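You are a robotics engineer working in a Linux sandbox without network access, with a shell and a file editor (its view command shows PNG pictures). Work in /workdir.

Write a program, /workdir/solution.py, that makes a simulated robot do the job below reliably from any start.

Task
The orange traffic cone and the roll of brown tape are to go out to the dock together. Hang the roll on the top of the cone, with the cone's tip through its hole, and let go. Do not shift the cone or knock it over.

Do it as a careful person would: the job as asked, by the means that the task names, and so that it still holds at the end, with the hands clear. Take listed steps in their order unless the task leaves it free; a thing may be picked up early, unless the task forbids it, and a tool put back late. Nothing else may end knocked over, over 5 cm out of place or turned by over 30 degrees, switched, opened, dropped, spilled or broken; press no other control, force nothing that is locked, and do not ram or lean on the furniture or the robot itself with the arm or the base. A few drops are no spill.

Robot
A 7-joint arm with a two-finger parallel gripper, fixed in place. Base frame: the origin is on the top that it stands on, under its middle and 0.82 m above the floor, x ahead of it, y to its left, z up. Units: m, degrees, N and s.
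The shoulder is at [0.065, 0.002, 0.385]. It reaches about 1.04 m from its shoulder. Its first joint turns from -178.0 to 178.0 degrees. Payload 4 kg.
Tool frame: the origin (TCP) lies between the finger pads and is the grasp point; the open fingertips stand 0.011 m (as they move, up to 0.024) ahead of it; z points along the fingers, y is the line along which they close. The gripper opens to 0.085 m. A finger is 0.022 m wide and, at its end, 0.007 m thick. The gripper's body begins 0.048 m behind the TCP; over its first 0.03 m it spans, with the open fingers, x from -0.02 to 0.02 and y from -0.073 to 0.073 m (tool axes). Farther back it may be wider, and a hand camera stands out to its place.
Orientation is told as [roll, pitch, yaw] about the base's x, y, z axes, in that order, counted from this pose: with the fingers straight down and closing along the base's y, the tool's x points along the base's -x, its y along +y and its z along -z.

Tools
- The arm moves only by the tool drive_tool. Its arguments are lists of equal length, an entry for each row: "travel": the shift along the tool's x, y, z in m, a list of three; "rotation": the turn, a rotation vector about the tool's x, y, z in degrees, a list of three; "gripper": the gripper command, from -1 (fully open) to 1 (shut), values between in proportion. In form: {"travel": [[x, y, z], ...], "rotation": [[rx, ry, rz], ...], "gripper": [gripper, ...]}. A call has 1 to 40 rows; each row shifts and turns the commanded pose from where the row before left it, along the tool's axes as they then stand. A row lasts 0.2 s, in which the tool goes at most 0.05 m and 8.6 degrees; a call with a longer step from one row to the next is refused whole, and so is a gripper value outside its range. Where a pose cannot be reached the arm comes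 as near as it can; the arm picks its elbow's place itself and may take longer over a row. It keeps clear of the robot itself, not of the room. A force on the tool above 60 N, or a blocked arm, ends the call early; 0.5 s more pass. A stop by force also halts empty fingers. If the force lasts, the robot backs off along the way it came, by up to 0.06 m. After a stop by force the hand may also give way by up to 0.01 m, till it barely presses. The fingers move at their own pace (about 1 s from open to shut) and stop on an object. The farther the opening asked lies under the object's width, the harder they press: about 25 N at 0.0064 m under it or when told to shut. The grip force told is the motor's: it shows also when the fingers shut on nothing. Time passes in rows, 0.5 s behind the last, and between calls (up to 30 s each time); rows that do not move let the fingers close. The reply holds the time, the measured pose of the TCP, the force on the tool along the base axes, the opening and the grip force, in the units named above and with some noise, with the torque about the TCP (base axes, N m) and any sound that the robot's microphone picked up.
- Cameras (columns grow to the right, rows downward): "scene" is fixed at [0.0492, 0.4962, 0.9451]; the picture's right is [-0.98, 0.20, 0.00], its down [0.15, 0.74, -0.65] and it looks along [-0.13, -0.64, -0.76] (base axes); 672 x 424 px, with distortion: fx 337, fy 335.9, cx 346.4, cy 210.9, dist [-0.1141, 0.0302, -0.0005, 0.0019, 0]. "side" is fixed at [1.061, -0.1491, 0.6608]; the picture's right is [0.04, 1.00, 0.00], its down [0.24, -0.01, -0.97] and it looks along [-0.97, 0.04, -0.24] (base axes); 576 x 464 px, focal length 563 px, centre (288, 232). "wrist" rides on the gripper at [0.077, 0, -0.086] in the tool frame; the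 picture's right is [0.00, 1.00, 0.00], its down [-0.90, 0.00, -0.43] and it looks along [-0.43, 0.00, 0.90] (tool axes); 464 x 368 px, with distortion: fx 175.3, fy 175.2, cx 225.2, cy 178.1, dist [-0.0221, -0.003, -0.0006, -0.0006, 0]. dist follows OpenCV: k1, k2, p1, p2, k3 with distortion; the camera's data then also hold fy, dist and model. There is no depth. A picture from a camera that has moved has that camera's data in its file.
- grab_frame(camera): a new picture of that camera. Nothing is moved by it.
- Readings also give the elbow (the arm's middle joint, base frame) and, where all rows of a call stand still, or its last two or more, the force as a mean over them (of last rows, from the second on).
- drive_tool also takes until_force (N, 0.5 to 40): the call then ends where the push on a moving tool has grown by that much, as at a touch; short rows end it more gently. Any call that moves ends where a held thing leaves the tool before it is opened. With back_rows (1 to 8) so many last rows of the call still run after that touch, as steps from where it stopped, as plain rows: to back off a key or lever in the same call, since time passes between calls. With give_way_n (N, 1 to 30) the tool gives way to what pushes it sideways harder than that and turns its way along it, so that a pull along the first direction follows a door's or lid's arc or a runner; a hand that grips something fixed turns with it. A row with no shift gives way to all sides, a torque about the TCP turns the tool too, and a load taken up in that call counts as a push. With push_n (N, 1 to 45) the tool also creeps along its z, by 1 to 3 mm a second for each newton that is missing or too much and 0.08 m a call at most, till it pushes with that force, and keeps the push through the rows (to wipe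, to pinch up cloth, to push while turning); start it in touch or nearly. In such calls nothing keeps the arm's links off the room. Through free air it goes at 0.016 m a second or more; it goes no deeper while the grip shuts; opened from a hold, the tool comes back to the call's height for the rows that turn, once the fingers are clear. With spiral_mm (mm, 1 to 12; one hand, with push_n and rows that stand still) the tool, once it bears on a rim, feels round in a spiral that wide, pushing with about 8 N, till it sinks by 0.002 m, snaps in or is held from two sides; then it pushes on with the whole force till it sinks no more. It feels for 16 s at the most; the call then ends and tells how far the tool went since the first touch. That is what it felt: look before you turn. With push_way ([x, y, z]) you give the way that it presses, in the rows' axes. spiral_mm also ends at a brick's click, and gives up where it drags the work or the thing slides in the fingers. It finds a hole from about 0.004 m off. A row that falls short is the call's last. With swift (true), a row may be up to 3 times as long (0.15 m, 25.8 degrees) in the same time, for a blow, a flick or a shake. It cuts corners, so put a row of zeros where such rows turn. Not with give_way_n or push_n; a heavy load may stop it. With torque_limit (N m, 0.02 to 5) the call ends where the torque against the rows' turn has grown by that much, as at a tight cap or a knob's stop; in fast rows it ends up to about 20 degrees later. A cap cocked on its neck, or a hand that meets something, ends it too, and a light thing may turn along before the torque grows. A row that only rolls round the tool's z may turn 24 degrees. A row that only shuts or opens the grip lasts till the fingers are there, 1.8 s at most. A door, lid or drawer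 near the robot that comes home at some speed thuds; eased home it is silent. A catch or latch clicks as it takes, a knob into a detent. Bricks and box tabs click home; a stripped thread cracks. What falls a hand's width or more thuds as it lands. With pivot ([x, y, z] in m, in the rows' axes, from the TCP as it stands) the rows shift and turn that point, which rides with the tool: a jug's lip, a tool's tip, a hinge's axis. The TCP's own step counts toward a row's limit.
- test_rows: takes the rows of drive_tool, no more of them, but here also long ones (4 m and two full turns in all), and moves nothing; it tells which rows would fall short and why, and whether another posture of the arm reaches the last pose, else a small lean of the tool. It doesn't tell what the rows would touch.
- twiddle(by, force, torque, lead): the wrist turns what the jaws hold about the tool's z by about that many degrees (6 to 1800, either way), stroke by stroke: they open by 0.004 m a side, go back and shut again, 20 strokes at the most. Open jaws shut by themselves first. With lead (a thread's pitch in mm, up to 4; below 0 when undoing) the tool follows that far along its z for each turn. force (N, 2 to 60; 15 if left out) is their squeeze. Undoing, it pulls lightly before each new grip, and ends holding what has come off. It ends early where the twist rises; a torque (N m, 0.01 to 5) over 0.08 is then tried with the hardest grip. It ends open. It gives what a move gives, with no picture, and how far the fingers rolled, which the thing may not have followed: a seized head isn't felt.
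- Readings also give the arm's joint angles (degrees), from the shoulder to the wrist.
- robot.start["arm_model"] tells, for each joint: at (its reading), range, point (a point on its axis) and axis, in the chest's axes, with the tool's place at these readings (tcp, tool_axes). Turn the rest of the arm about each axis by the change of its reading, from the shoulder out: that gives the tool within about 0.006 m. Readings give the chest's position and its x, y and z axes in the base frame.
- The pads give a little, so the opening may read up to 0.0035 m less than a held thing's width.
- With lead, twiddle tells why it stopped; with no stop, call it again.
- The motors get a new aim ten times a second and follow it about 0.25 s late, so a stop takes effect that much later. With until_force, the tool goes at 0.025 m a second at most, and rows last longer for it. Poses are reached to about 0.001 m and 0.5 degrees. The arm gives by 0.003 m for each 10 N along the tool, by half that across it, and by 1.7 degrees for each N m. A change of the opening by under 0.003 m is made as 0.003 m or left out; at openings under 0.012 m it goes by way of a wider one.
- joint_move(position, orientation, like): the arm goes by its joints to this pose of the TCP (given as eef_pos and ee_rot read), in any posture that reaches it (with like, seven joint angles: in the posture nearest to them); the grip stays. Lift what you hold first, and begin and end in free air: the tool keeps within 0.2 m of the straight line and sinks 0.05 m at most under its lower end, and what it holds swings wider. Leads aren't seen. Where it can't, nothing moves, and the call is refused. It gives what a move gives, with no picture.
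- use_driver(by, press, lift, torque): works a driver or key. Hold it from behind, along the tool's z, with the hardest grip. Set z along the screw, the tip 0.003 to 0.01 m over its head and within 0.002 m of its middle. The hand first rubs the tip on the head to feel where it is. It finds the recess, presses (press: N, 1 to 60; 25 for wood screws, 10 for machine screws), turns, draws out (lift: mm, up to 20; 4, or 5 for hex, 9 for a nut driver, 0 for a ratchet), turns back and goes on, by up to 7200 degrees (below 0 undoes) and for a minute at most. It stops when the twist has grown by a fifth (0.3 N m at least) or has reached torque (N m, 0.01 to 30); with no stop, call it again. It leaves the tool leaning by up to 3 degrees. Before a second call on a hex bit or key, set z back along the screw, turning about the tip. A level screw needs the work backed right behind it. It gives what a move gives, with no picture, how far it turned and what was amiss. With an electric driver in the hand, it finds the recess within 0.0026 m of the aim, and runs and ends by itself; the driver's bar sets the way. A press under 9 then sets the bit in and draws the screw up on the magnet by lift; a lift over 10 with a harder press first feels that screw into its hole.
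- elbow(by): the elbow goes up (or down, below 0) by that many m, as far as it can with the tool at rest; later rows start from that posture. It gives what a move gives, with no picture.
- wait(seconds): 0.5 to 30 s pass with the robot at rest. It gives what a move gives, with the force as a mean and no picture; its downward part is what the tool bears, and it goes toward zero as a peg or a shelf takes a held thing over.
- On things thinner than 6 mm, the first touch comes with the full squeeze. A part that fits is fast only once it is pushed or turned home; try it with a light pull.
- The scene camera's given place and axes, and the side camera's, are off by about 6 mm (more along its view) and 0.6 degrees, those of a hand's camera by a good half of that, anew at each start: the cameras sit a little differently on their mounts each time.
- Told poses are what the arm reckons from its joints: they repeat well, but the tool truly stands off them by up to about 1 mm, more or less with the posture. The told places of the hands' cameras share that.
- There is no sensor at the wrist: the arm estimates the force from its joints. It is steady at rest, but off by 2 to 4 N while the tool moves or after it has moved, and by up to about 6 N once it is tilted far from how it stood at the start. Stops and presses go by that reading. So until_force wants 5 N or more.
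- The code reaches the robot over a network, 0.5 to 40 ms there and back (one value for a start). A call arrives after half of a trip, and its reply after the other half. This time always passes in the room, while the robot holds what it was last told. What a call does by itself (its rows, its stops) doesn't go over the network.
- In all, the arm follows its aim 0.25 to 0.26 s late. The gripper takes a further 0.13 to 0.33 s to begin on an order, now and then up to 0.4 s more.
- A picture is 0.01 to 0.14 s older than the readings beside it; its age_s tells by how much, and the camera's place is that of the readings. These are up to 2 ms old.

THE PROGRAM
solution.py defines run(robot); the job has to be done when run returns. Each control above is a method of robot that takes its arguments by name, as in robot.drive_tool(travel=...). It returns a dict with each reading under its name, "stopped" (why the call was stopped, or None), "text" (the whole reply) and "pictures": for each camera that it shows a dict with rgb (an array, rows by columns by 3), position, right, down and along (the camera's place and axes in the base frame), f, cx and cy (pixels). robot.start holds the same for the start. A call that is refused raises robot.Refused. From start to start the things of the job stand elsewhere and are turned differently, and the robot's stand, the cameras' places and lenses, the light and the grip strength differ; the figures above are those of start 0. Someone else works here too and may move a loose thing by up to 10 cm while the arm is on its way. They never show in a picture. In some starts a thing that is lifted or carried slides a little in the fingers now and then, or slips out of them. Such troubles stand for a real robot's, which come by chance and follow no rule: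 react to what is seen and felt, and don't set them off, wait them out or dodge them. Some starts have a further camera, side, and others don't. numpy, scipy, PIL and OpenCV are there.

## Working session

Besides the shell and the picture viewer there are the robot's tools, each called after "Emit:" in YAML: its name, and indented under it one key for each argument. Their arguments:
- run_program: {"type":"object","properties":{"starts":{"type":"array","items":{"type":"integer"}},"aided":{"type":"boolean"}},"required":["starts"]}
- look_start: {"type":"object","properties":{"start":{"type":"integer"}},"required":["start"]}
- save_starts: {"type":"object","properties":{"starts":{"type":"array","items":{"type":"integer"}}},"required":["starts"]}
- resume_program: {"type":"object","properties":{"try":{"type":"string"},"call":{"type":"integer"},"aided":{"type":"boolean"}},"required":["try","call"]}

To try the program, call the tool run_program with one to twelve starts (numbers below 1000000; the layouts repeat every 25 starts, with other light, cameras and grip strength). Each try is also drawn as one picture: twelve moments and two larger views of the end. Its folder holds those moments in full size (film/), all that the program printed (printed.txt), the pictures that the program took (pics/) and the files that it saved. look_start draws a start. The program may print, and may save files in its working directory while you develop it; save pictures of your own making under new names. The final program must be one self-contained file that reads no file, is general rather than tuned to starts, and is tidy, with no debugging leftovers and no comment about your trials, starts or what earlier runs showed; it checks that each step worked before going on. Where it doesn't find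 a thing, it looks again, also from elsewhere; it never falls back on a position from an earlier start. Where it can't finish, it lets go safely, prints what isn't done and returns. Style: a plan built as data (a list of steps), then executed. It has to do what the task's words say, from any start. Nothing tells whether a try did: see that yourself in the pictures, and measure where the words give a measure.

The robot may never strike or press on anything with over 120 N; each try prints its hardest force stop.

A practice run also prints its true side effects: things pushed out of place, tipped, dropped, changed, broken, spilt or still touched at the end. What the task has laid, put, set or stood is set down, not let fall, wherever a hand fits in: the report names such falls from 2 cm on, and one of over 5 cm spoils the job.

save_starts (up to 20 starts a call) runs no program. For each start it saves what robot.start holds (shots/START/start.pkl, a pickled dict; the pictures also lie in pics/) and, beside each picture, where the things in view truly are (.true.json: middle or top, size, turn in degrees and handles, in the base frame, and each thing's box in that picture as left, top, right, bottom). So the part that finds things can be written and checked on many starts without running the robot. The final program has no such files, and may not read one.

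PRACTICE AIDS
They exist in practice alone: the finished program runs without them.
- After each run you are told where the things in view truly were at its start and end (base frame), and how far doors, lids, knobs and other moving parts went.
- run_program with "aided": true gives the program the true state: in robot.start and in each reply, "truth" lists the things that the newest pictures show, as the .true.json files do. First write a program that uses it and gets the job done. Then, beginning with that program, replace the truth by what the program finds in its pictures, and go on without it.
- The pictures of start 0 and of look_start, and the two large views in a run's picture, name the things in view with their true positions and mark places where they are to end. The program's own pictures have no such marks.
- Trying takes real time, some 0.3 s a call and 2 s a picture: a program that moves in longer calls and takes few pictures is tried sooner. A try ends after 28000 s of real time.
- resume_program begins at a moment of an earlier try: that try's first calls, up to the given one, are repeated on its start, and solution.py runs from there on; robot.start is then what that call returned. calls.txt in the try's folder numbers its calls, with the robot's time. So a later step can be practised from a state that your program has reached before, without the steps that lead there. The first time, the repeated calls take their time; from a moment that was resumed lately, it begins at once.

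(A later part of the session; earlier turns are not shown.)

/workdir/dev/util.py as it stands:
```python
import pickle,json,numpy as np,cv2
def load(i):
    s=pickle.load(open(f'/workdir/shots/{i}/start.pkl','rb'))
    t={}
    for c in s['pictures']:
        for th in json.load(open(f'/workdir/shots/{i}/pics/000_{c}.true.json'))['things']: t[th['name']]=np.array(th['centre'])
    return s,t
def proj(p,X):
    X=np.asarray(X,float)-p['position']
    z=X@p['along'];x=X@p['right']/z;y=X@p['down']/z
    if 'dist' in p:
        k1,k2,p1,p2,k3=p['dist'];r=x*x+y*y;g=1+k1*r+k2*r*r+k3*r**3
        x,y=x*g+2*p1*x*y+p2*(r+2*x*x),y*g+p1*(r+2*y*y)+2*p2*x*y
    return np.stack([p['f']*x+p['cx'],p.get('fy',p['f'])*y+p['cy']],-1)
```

View /tmp/a.png

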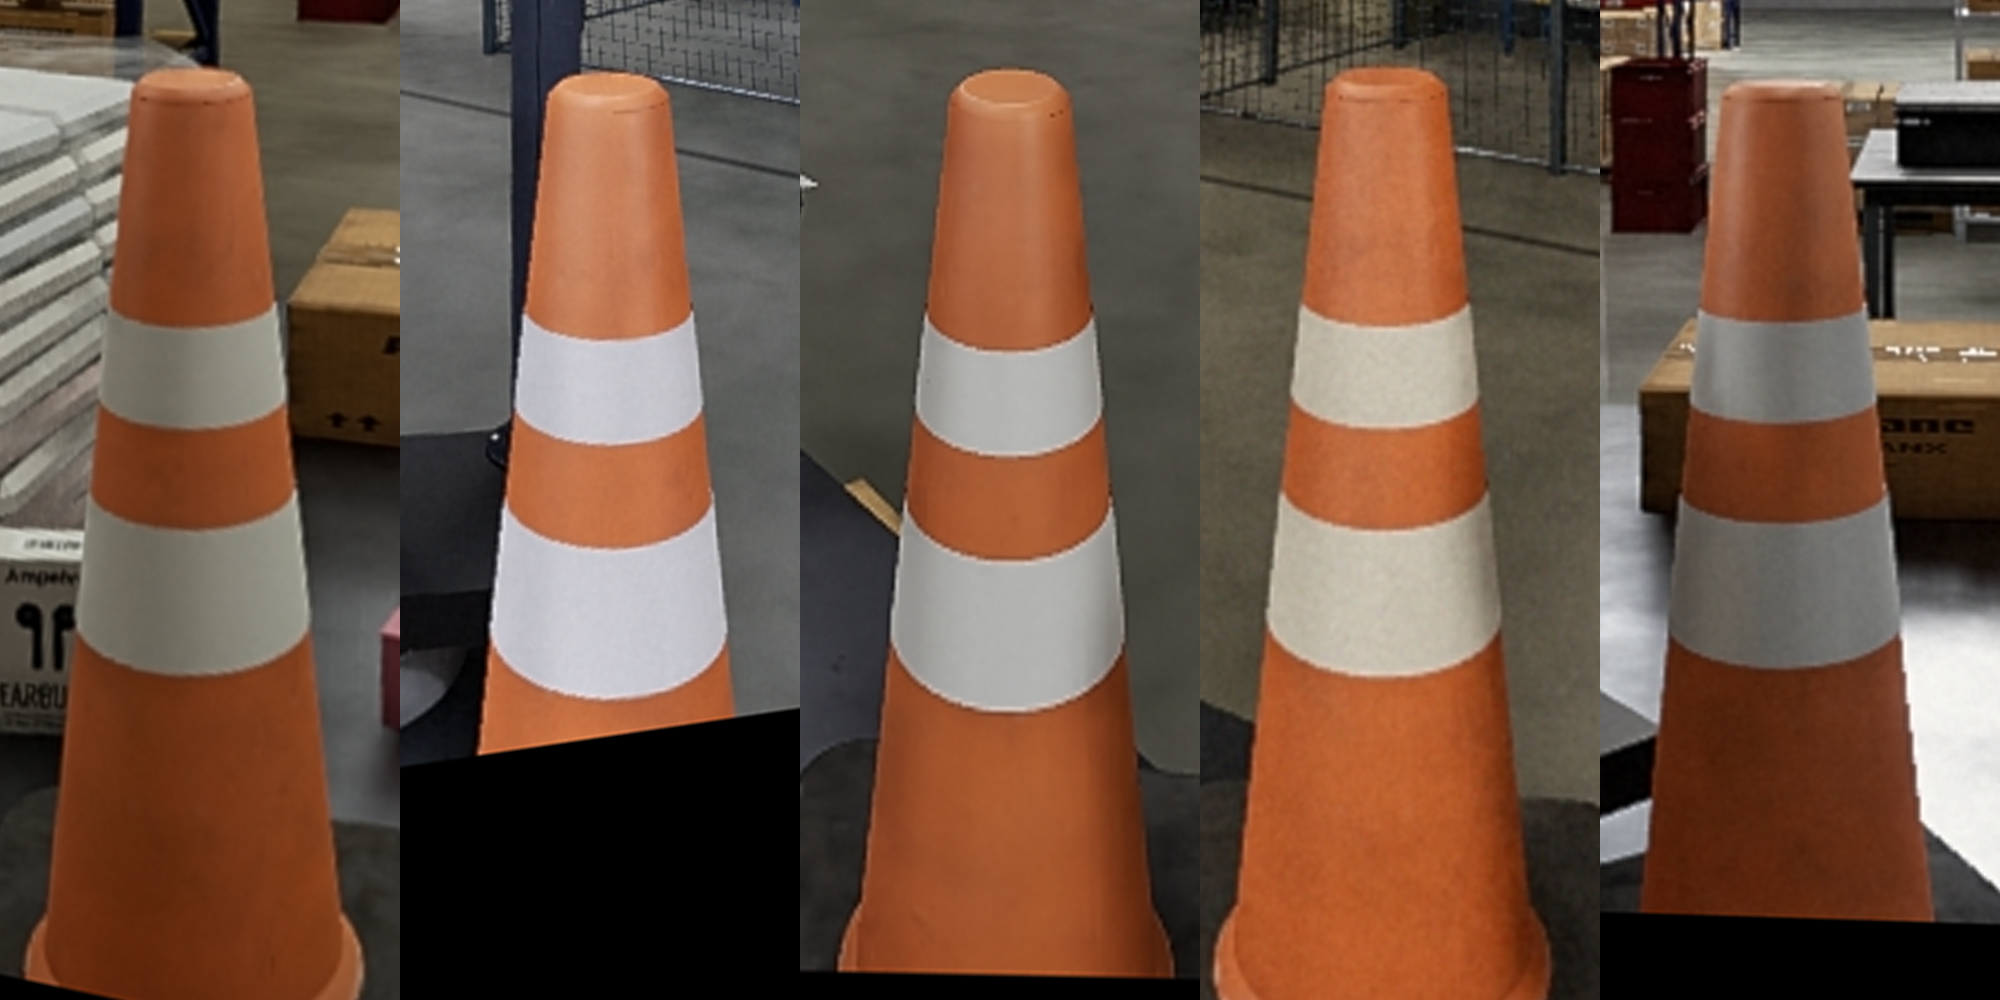

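```bash
cd /workdir/dev; cat > geo.py <<'E'
from util import *
def rect(p,o,u,v,us,vs):
    X=np.array(o)+us[None,:,None]*np.array(u,float)+vs[:,None,None]*np.array(v,float)
    uv=proj(p,X).astype(np.float32)
    im=cv2.remap(p['rgb'],uv[...,0],uv[...,1],cv2.INTER_CUBIC)[:,:,::-1]
    return np.ascontiguousarray((255*(im/255.)**0.6).astype(np.uint8))
def grid(im,us,vs,step):
    for g in np.arange(-2,2,step):
        if min(us)<=g<=max(us):
            k=int(np.argmin(abs(us-g)));cv2.line(im,(k,0),(k,im.shape[0]),(0,255,0) if abs(g)<1e-6 else (255,200,0),1);cv2.putText(im,'%.2f'%g,(k+2,12),0,.35,(0,0,255))
        if min(vs)<=g<=max(vs):
            k=int(np.argmin(abs(vs-g)));cv2.line(im,(0,k),(im.shape[1],k),(0,255,0) if abs(g)<1e-6 else (255,200,0),1);cv2.putText(im,'%.2f'%g,(2,k-2),0,.35,(0,0,255))
    return im
if __name__=='__main__':
    o=[]
    vs=np.arange(0.35,-0.05,-0.0007);us=np.arange(-.15,.15,.0007)
    s,t=load(13);o.append(grid(rect(s['pictures']['side'],s['eef_pos'],[0,1,0],[0,0,1],us,vs),us,vs,.05))
    s,t=load(12);o.append(grid(rect(s['pictures']['side'],s['eef_pos'],[1,0,0],[0,0,1],us,vs),us,vs,.05))
    s,t=load(18);o.append(grid(rect(s['pictures']['scene'],s['eef_pos'],[1,0,0],[0,0,1],us,vs),us,vs,.05))
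    a=np.hstack(o);o=[]
    vs=np.arange(0.3,-0.3,-0.0014);us=np.arange(-.3,.3,.0014)
    for i in (0,11,13):
        s,t=load(i);o.append(grid(rect(s['pictures']['scene'],[0,0,.1],[1,0,0],[0,1,0],us,vs),us,vs,.1))
    b=np.hstack(o);w=min(a.shape[1],b.shape[1])
    cv2.imwrite('/tmp/a.png',np.vstack([a[:,:w],b[:,:w]]))
E
python3 geo.py
```

```text
(no output)
```

View /tmp/a.png

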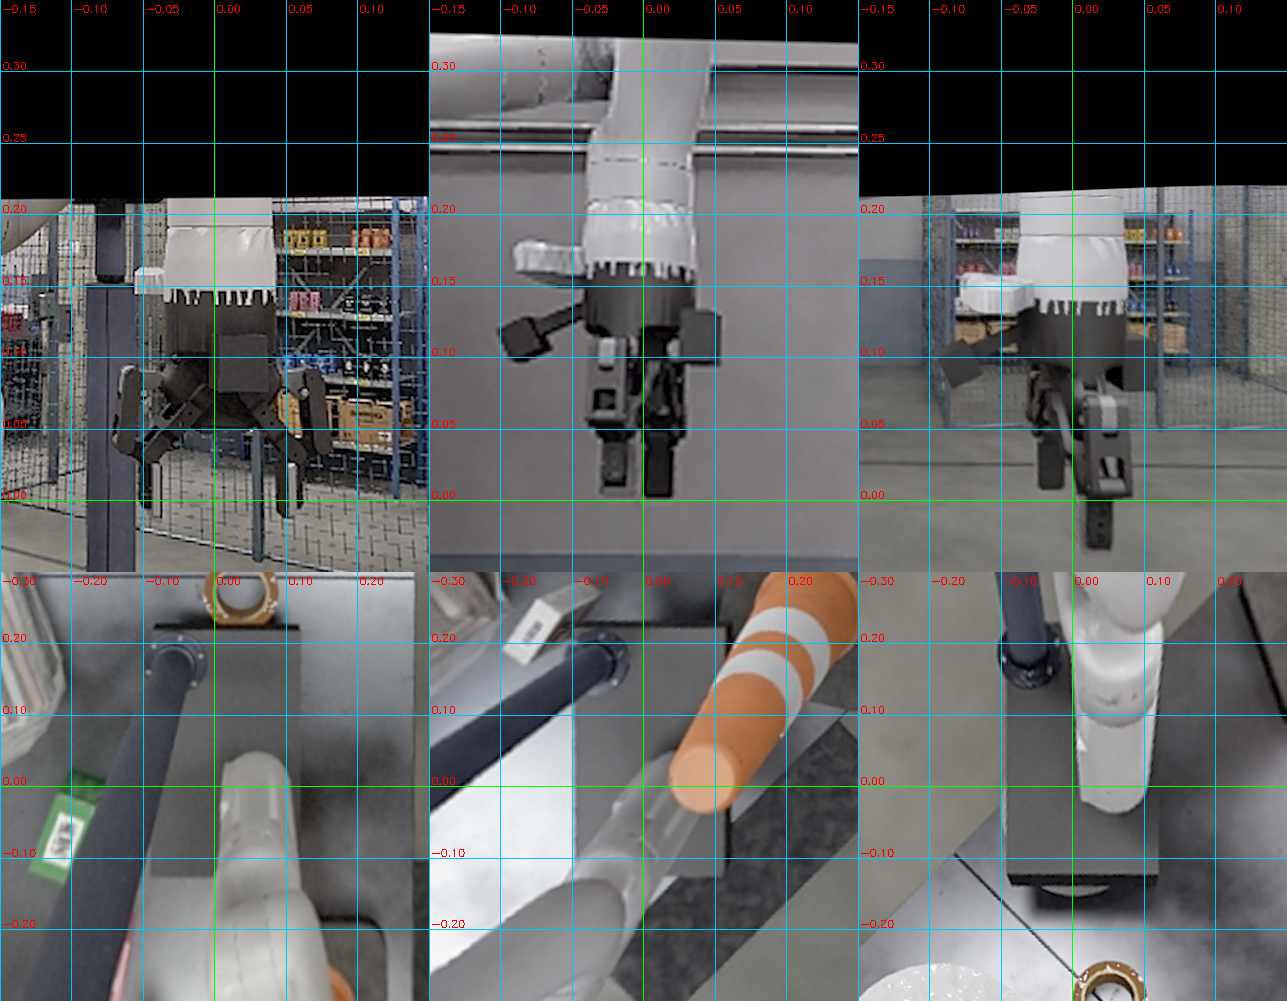

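```bash
cd /workdir; cat > dev/kin.py <<'E'
import numpy as np, pickle
from scipy.spatial.transform import Rotation as Rot
DOWN=np.diag([-1.,1,-1])
def pose(r): return np.array(r['eef_pos'],float), Rot.from_euler('xyz',r['ee_rot'],degrees=True).as_matrix()@DOWN
def rpy(R): return Rot.from_matrix(R@DOWN).as_euler('xyz',degrees=True).tolist()
def turn(axis,deg): return Rot.from_rotvec(np.asarray(axis,float)*deg,degrees=True).as_matrix()
class Arm:
    def __init__(s,st):
        m=st['arm_model'];C=np.array(st['chest axes'],float).T;o=np.array(st['chest position'],float)
        s.q0=np.radians(m['at']);s.lo,s.hi=np.radians(m['range']).T
        s.pt=np.array(m['point'])@C.T+o;s.ax=np.array(m['axis'])@C.T;s.ax/=np.linalg.norm(s.ax,axis=1)[:,None]
        s.p0,s.R0=pose(st)
        s.K=np.array([np.cross(np.eye(3),a) for a in s.ax])
    def fk(s,q):
        q=np.atleast_2d(q);n=len(q);R=np.tile(np.eye(3),(n,1,1));t=np.zeros((n,3));P=[];A=[]
        for j in range(7):
            P.append(R@s.pt[j]+t);A.append(R@s.ax[j]);d=(q[:,j]-s.q0[j])[:,None,None]
            R=R@(np.eye(3)+np.sin(d)*s.K[j]+(1-np.cos(d))*(s.K[j]@s.K[j]));t=P[-1]-R@s.pt[j]
        return R@s.p0+t,R@s.R0,np.stack(P,1),np.stack(A,1)
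    def ik(s,p,R,q,it=40):
        q=np.atleast_2d(q).copy()
        for _ in range(it):
            x,M,P,A=s.fk(q)
            e=np.hstack([p-x,.3*Rot.from_matrix(R@M.transpose(0,2,1)).as_rotvec()])
            J=np.concatenate([np.cross(A,x[:,None]-P),.3*A],2)
            d=(J@np.linalg.solve(J.transpose(0,2,1)@J+1e-4*np.eye(6),e[...,None]))[...,0]
            d*=np.minimum(1,.4/(abs(d).max(1,keepdims=True)+1e-12))
            q=np.clip(q+d,s.lo+.03,s.hi-.03)
        return q,np.linalg.norm(e,axis=1)
class Hand:
    def __init__(s,robot): s.r=robot;s.last=robot.start;s.g=-1.;s.arm=Arm(robot.start)
    def q(s): return np.radians(s.last['joint angles'])
    def go(s,p,R,step=.03,g=None,**k):
        p0,R0=pose(s.last);rv=Rot.from_matrix(R0.T@R).as_rotvec(degrees=True)
        n=int(min(40,max(1,np.ceil(np.linalg.norm(p-p0)/step),np.ceil(np.linalg.norm(rv)/6))))
        if g is not None:s.g=g
        tr=[((R0@turn(rv,i/n)).T@(p-p0)/n).tolist() for i in range(n)]
        s.last=s.r.drive_tool(travel=tr,rotation=[(rv/n).tolist()]*n,gripper=[s.g]*n,**k);return s.last
    def grip(s,g,n=1):
        s.g=g;s.last=s.r.drive_tool(travel=[[0,0,0]]*n,rotation=[[0,0,0]]*n,gripper=[g]*n);return s.last
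    def jm(s,q):
        p,R,_,_=s.arm.fk(q);s.last=s.r.joint_move(position=p[0].tolist(),orientation=rpy(R[0]),like=np.degrees(q).tolist());return s.last
    def show(s,tag=''):
        r=s.last;print(tag,'t',r['time_s'],r['eef_pos'],r['ee_rot'],'F',r['ft_force'],'w',r['grip_width'],r['gripper_force'],'q',r['joint angles'],'STOP' if r['stopped'] else '',r['stopped'] or '')
E
cat dev/kin.py > solution.py; cat >> solution.py <<'E'
def run(robot):
    h=Hand(robot);a=h.arm;print(robot.start['truth'])
    def lin(p,R,**k):
        q=h.q();p0,R0=pose(h.last);rv=Rot.from_matrix(R@R0.T).as_rotvec(degrees=True)
        for t in np.linspace(0,1,20): q=a.ik(p0+t*(p-p0),turn(rv,t)@R0,q,5)[0][0]
        h.go(p,R,**k);h.show('lin');print('    want',p.round(4),np.round(rpy(R),1),'minnorm',np.degrees(q).round(1),'fkerr',(a.fk(h.q())[0][0]-pose(h.last)[0]).round(4))
    p,R=pose(h.last)
    lin(p+[0,0,.05],R);print(h.last['text']);print(list(h.last),list(h.last['pictures']))
    lin(np.array([.5,.2,.6]),R)
    for seed in ([0,40,60,60,-40,90,60],[-60,40,-60,60,40,90,0],[-20,30,0,60,0,90,20]):
        q,e=a.ik(np.array([.6,.3,.55]),R,np.radians(seed))
        q0=h.q();n=int(np.ceil(abs(q[0]-q0).max()/np.radians(60)))
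        for t in np.arange(1,n+1)/n:
            qq=q0+t*(q[0]-q0);print('jm want',np.degrees(qq).round(1),e,a.fk(qq)[0].round(4))
            try: h.jm(qq);h.show('jm')
            except robot.Refused as x: print('refused',x)
        lin(np.array([.65,.3,.45]),R)
        lin(np.array([.6,.3,.55]),R)
    print(h.last['text'])
    r=robot.grab_frame(camera='wrist');print(r['text'],list(r))
E
```

```text
(no output)
```

Emit:
run_program:
  starts: [1]
  aided: true

```text
start 1: the program ran to its end; ended at 72 s after 24 calls; force stops 0; side effects: none; picture: runs/003_start1/film.png
truly, at the start (base frame, m): tape roll middle [0.705, 0.32, 0.024], turned 87.0 degrees; traffic cone middle [0.353, -0.006, 0.23], turned -176.0 degrees
truly, at the end (base frame, m): tape roll middle [0.705, 0.32, 0.024], turned 87.0 degrees; traffic cone middle [0.353, -0.006, 0.23], turned -176.0 degrees; tea box middle [0.5, 0.42, 0.035], turned 160.0 degrees; bagged bundle middle [0.75, 0.62, 0.1], turned 110.0 degrees
0.0008]
jm want [  30.3   64.6    5.8    2.4   -4.8  116.7 -119.6] [0.20675906] [[0.6234 0.3244 0.3782]]
jm t 46.0 [0.623, 0.3257, 0.3787] [2.8, 2.4, 90.4] F [-1.7, -2.8, 0.4] w 0.0851 0.1 q [30.5, 64.3, 7.9, 2.9, -6.9, 116.4, -119.3]  
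jm want [ 31.   64.8   1.2   2.6   0.8 116.4 -63.4] [0.20675906] [[0.6212 0.3281 0.3756]]
jm t 49.5 [0.621, 0.328, 0.3752] [4.3, 0.2, 146.6] F [-0.9, -0.8, -0.8] w 0.0851 0.1 q [31.5, 63.3, 5.8, 6.1, -3.3, 114.5, -63.3]  
jm want [ 31.8  65.   -3.4   2.9   6.4 116.1  -7.3] [0.20675906] [[0.6191 0.3318 0.3732]]
jm t 53.0 [0.6193, 0.3319, 0.3734] [3.6, -3.5, -156.8] F [-1.1, -0.4, -0.1] w 0.0851 0.2 q [31.9, 64.0, -1.4, 5.1, 4.7, 114.9, -7.5]  
jm want [ 32.5  65.2  -8.    3.2  12.1 115.9  48.8] [0.20675906] [[0.6173 0.3355 0.3709]]
jm t 56.5 [0.6172, 0.3353, 0.3712] [-0.3, -5.8, -99.7] F [-1.5, -1.2, 0.2] w 0.0851 0.0 q [32.5, 63.6, -5.5, 6.7, 9.6, 113.8, 48.7]  
jm want [ 33.3  65.4 -12.6   3.4  17.7 115.6 105. ] [0.20675906] [[0.6157 0.3396 0.3688]]
jm t 60.0 [0.6157, 0.3393, 0.3688] [-5.3, -3.8, -42.7] F [-1.4, -1.6, 1.2] w 0.0851 0.0 q [33.3, 63.8, -6.1, 6.7, 11.2, 113.7, 105.1]  
jm want [ 34.1  65.6 -17.2   3.7  23.3 115.3 161.1] [0.20675906] [[0.614  0.3439 0.367 ]]
jm t 63.5 [0.6139, 0.344, 0.3667] [-7.1, 2.1, 13.7] F [-1.4, -1.3, 0.7] w 0.0851 0.1 q [34.3, 64.9, -6.8, 4.7, 13.1, 114.7, 161.4]  
lin t 68.5 [0.6215, 0.3321, 0.3857] [-5.1, 0.9, 10.3] F [-2.6, -1.1, 0.3] w 0.0851 0.1 q [32.4, 65.1, -24.6, 1.2, 29.2, 116.6, 159.5]  
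    want [0.65 0.3  0.45] [-0.  -0.1 -0.1] minnorm [ 25.2  68.8  10.2   3.7 -11.9 115.3 150. ] fkerr [-0.0003  0.0002 -0.0004]
lin t 71.8 [0.6182, 0.3273, 0.4036] [-4.4, 0.4, 9.3] F [-1.1, -1.9, 0.8] w 0.0851 0.1 q [32.0, 63.6, -29.1, 1.2, 33.2, 117.4, 158.6]  
    want [0.6  0.3  0.55] [-0.  -0.1 -0.1] minnorm [ 29.9  65.   -3.1   3.7   4.3 115.3 153. ] fkerr [ 0.      0.0005 -0.0003]
time_s: 71.8
eef_pos: [0.6182, 0.3273, 0.4036]
ee_rot: [-4.4, 0.4, 9.3]
ft_force: [-1.1, -1.9, 0.8]
moment: [0.34, -0.03, -0.04]
grip_width: 0.0851
gripper_force: 0.1
joint angles: [32.0, 63.6, -29.1, 1.2, 33.2, 117.4, 158.6]
elbow: [0.3819, 0.1942, 0.575]
out of reach, approached as far as the arm can: row 1 (row 1: joint 4, 6 at its end (1 is at the shoulder); short by 0.01 m and 1.0 degrees)
joints allow a turn about the tool's z of: [330.0, -10.0]
chest position: [-0.0002, 0.0001, 0.3848]
chest axes: [[1.0, 0.0, 0.0], [0.0, 1.0, 0.0], [0.0, 0.0, 1.0]]
taken ['stopped', 'text', 'taken', 'truth', 'pictures']
```

```bash
cd /workdir; cut -c1-330 runs/003_start1/printed.txt | head -60; ls runs/003_start1 runs/003_start1/pics; head -5 runs/003_start1/calls.txt | cut -c1-200
```

```text
[{'name': 'tape roll', 'centre': [0.705, 0.32, 0.024], 'size': [0.111, 0.111, 0.048], 'yaw': 87.0, 'tilt': 0, 'foot_top_z': [0.0, 0.048]}, {'name': 'traffic cone', 'centre': [0.353, -0.006, 0.23], 'size': [0.27, 0.27, 0.46], 'yaw': -176.0, 'tilt': 0, 'foot_top_z': [0.0, 0.46]}]
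lin t 3.5 [0.3652, 0.0881, 0.6428] [0.1, -0.7, -0.2] F [-2.0, -0.3, 0.2] w 0.0851 0.0 q [162.4, -5.0, 145.0, 57.8, 3.4, 117.4, 164.1]  
    want [0.3659 0.0885 0.645 ] [-0.  -0.1 -0.1] minnorm [136.9 -12.5 100.6  56.9  14.2 115.3 151. ] fkerr [0.     0.0004 0.0002]
time_s: 3.5
eef_pos: [0.3652, 0.0881, 0.6428]
ee_rot: [0.1, -0.7, -0.2]
ft_force: [-2.0, -0.3, 0.2]
moment: [-0.04, -0.38, 0.0]
grip_width: 0.0851
gripper_force: 0.0
joint angles: [162.4, -5.0, 145.0, 57.8, 3.4, 117.4, 164.1]
elbow: [0.097, 0.006, 0.804]
joints allow a turn about the tool's z of: [0.0, 0.0]
chest position: [-0.0002, 0.0001, 0.3848]
chest axes: [[1.0, 0.0, 0.0], [0.0, 1.0, 0.0], [0.0, 0.0, 1.0]]
['stopped', 'text', 'time_s', 'eef_pos', 'ee_rot', 'ft_force', 'moment', 'grip_width', 'gripper_force', 'joint angles', 'elbow', "joints allow a turn about the tool's z of", 'chest position', 'chest axes', 'truth', 'pictures'] []
lin t 5.1 [0.4418, 0.152, 0.6178] [-0.1, 0.0, -0.2] F [-0.7, -1.1, -0.8] w 0.0851 0.1 q [175.9, -20.8, 135.6, 46.2, 16.4, 117.7, 149.3]  
    want [0.5 0.2 0.6] [-0.  -0.1 -0.1] minnorm [173.3 -34.4 118.6  32.3  37.5 115.3 142.5] fkerr [-0.0002  0.0006 -0.0001]
jm want [123.6   7.7 101.2  32.   -3.9 116.9 143.3] [0.24180698] [[0.3276 0.2075 0.8079]]
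refused it found no way there; nothing moved
jm want [ 71.2  36.1  66.8  17.9 -24.2 116.1 137.3] [0.24180698] [[0.4388 0.3899 0.6613]]
jm t 10.6 [0.4384, 0.3901, 0.6612] [0.8, -27.1, -9.6] F [-1.6, -0.3, -0.8] w 0.0851 0.1 q [72.3, 36.5, 72.3, 18.6, -28.5, 116.1, 138.1]  
jm want [ 18.9  64.6  32.3   3.7 -44.5 115.3 131.3] [0.24180698] [[0.6645 0.2626 0.3761]]
jm t 13.8 [0.6649, 0.2617, 0.376] [6.3, 10.6, -26.0] F [-1.7, -0.7, -0.6] w 0.0851 0.0 q [19.1, 64.1, 32.2, 4.9, -44.1, 114.8, 131.9]  
lin t 17.7 [0.661, 0.2749, 0.3961] [6.0, 5.9, -18.5] F [-0.3, -0.1, -0.5] w 0.0851 0.1 q [21.8, 63.3, 65.6, 1.4, -74.4, 116.6, 136.7]  
    want [0.65 0.3  0.45] [-0.  -0.1 -0.1] minnorm [ 13.   66.   60.4   3.7 -76.  115.3 129.5] fkerr [-0.0002  0.0006 -0.0004]
lin t 19.7 [0.6528, 0.2774, 0.4123] [5.7, 4.9, -16.3] F [-1.4, -0.6, -0.2] w 0.0851 0.2 q [23.0, 61.7, 68.0, 2.0, -75.5, 117.7, 138.6]  
    want [0.6  0.3  0.55] [-0.  -0.1 -0.1] minnorm [  -6.1   49.8   83.     3.7 -122.4  114.6  118.5] fkerr [-0.0003  0.0002  0.    ]
jm want [ 24.1  62.2  56.2   2.3 -62.5 117.3  86.6] [0.26794359] [[0.6489 0.2855 0.404 ]]
jm t 23.0 [0.6494, 0.2854, 0.4039] [-0.9, 6.7, -68.0] F [-0.8, -0.6, 0.5] w 0.0851 0.1 q [24.8, 61.8, 56.4, 4.4, -62.0, 116.6, 88.0]  
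jm want [ 25.1  62.8  44.4   2.6 -49.6 116.9  34.6] [0.26794359] [[0.6447 0.2934 0.3959]]
jm t 26.3 [0.6444, 0.2937, 0.3953] [-5.1, 2.0, -119.4] F [-0.7, -1.1, -0.6] w 0.0851 0.0 q [27.3, 61.5, 52.1, 7.4, -55.0, 115.5, 37.4]  
jm want [ 26.2  63.3  32.6   2.9 -36.6 116.5 -17.3] [0.26794359] [[0.6401 0.3012 0.3883]]
jm t 29.6 [0.6404, 0.3017, 0.3884] [-3.5, -3.3, -170.7] F [-1.1, -0.4, -0.3] w 0.0851 0.1 q [26.7, 62.7, 32.6, 4.7, -36.2, 115.6, -16.7]  
jm want [ 27.2  63.9  20.9   3.1 -23.6 116.1 -69.3] [0.26794359] [[0.6354 0.3089 0.3812]]
jm t 33.0 [0.6358, 0.3088, 0.3811] [1.7, -3.7, 138.2] F [-1.4, -0.7, -0.2] w 0.0851 0.1 q [27.4, 64.0, 24.4, 2.7, -27.1, 116.5, -69.2]  
jm want [  28.3   64.4    9.1    3.4  -10.7  115.7 -121.3] [0.26794359] [[0.6309 0.3164 0.3747]]
jm t 36.3 [0.6312, 0.3166, 0.3749] [3.7, 0.4, 87.3] F [-1.2, -0.7, 0.5] w 0.0851 0.1 q [28.7, 64.0, 16.2, 4.2, -17.4, 115.4, -120.9]  
jm want [  29.4   64.9   -2.7    3.7    2.3  115.3 -173.3] [0.26794359] [[0.6266 0.3236 0.3691]]
jm t 39.6 [0.6267, 0.3234, 0.3686] [0.9, 3.9, 36.7] F [-0.8, -0.8, -0.4] w 0.0851 0.1 q [29.6, 65.0, 8.0, 3.4, -8.3, 115.7, -172.6]  
lin t 40.3 [0.6273, 0.3227, 0.3731] [0.7, 3.6, 34.9] F [-0.9, -0.4, 0.4] w 0.0851 0.1 q [29.5, 65.1, 8.2, 2.2, -8.5, 116.4, -174.5]  
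    want [0.65 0.3  0.45] [-0.  -0.1 -0.1] minnorm [  23.9   61.7   50.2    3.7  -53.7  115.3 -173.3] fkerr [-0.0004  0.0006 -0.0003]
lin t 42.4 [0.6255, 0.3209, 0.3818] [0.5, 3.3, 33.6] F [-0.8, 1.3, -1.6] w 0.0851 0.1 q [29.5, 64.4, 10.4, 2.1, -10.4, 117.0, -175.7]  
    want [0.6  0.3  0.55] [-0.  -0.1 -0.1] minnorm [  22.    55.4   53.     3.7  -59.6  115.3 -173.3] fkerr [ 0.     -0.0003 -0.0008]
jm want [  30.3   64.6    5.8    2.4   -4.8  116.7 -119.6] [0.20675906] [[0.6234 0.3244 0.3782]]
jm t 46.0 [0.623, 0.3257, 0.3787] [2.8, 2.4, 90.4] F [-1.7, -2.8, 0.4] w 0.0851 0.1 q [30.5, 64.3, 7.9, 2.9, -6.9, 116.4, -119.3]  
jm want [ 31.   64.8   1.2   2.6   0.8 116.4 -63.4] [0.20675906] [[0.6212 0.3281 0.3756]]
jm t 49.5 [0.621, 0.328, 0.3752] [4.3, 0.2, 146.6] F [-0.9, -0.8, -0.8] w 0.0851 0.1 q [31.5, 63.3, 5.8, 6.1, -3.3, 114.5, -63.3]  
jm want [ 31.8  65.   -3.4   2.9   6.4 116.1  -7.3] [0.20675906] [[0.6191 0.3318 0.3732]]
jm t 53.0 [0.6193, 0.3319, 0.3734] [3.6, -3.5, -156.8] F [-1.1, -0.4, -0.1] w 0.0851 0.2 q [31.9, 64.0, -1.4, 5.1, 4.7, 114.9, -7.5]  
jm want [ 32.5  65.2  -8.    3.2  12.1 115.9  48.8] [0.20675906] [[0.6173 0.3355 0.3709]]
jm t 56.5 [0.6172, 0.3353, 0.3712] [-0.3, -5.8, -99.7] F [-1.5, -1.2, 0.2] w 0.0851 0.0 q [32.5, 63.6, -5.5, 6.7, 9.6, 113.8, 48.7]  
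jm want [ 33.3  65.4 -12.6   3.4  17.7 115.6 105. ] [0.20675906] [[0.6157 0.3396 0.3688]]
jm t 60.0 [0.6157, 0.3393, 0.3688] [-5.3, -3.8, -42.7] F [-1.4, -1.6, 1.2] w 0.0851 0.0 q [33.3, 63.8, -6.1, 6.7, 11.2, 113.7, 105.1]  
jm want [ 34.1  65.6 -17.2   3.7  23.3 115.3 161.1] [0.20675906] [[0.614  0.3439 0.367 ]]
jm t 63.5 [0.6139, 0.344, 0.3667] [-7.1, 2.1, 13.7] F [-1.4, -1.3, 0.7] w 0.0851 0.1 q [34.3, 64.9, -6.8, 4.7, 13.1, 114.7, 161.4]  
lin t 68.5 [0.6215, 0.3321, 0.3857] [-5.1, 0.9, 10.3] F [-2.6, -1.1, 0.3] w 0.0851 0.1 q [32.4, 65.1, -24.6, 1.2, 29.2, 116.6, 159.5]  
    want [0.65 0.3  0.45] [-0.  -0.1 -0.1] minnorm [ 25.2  68.8  10.2   3.7 -11.9 115.3 150. ] fkerr [-0.0003  0.0002 -0.0004]
lin t 71.8 [0.6182, 0.3273, 0.4036] [-4.4, 0.4, 9.3] F [-1.1, -1.9, 0.8] w 0.0851 0.1 q [32.0, 63.6, -29.1, 1.2, 33.2, 117.4, 158.6]  
    want [0.6  0.3  0.55] [-0.  -0.1 -0.1] minnorm [ 29.9  65.   -3.1   3.7   4.3 115.3 153. ] fkerr [ 0.      0.0005 -0.0003]
runs/003_start1:
calls.txt
film
film.png
pics
printed.txt
solution.py

runs/003_start1/pics:
000_scene.json
000_scene.png
000_side.json
000_side.png
000_wrist.json
000_wrist.png
035_wrist.json
035_wrist.png
1 3.5 s drive_tool
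2 5.1 s drive_tool
3 10.6 s joint_move
4 13.8 s joint_move
5 17.7 s drive_tool
```

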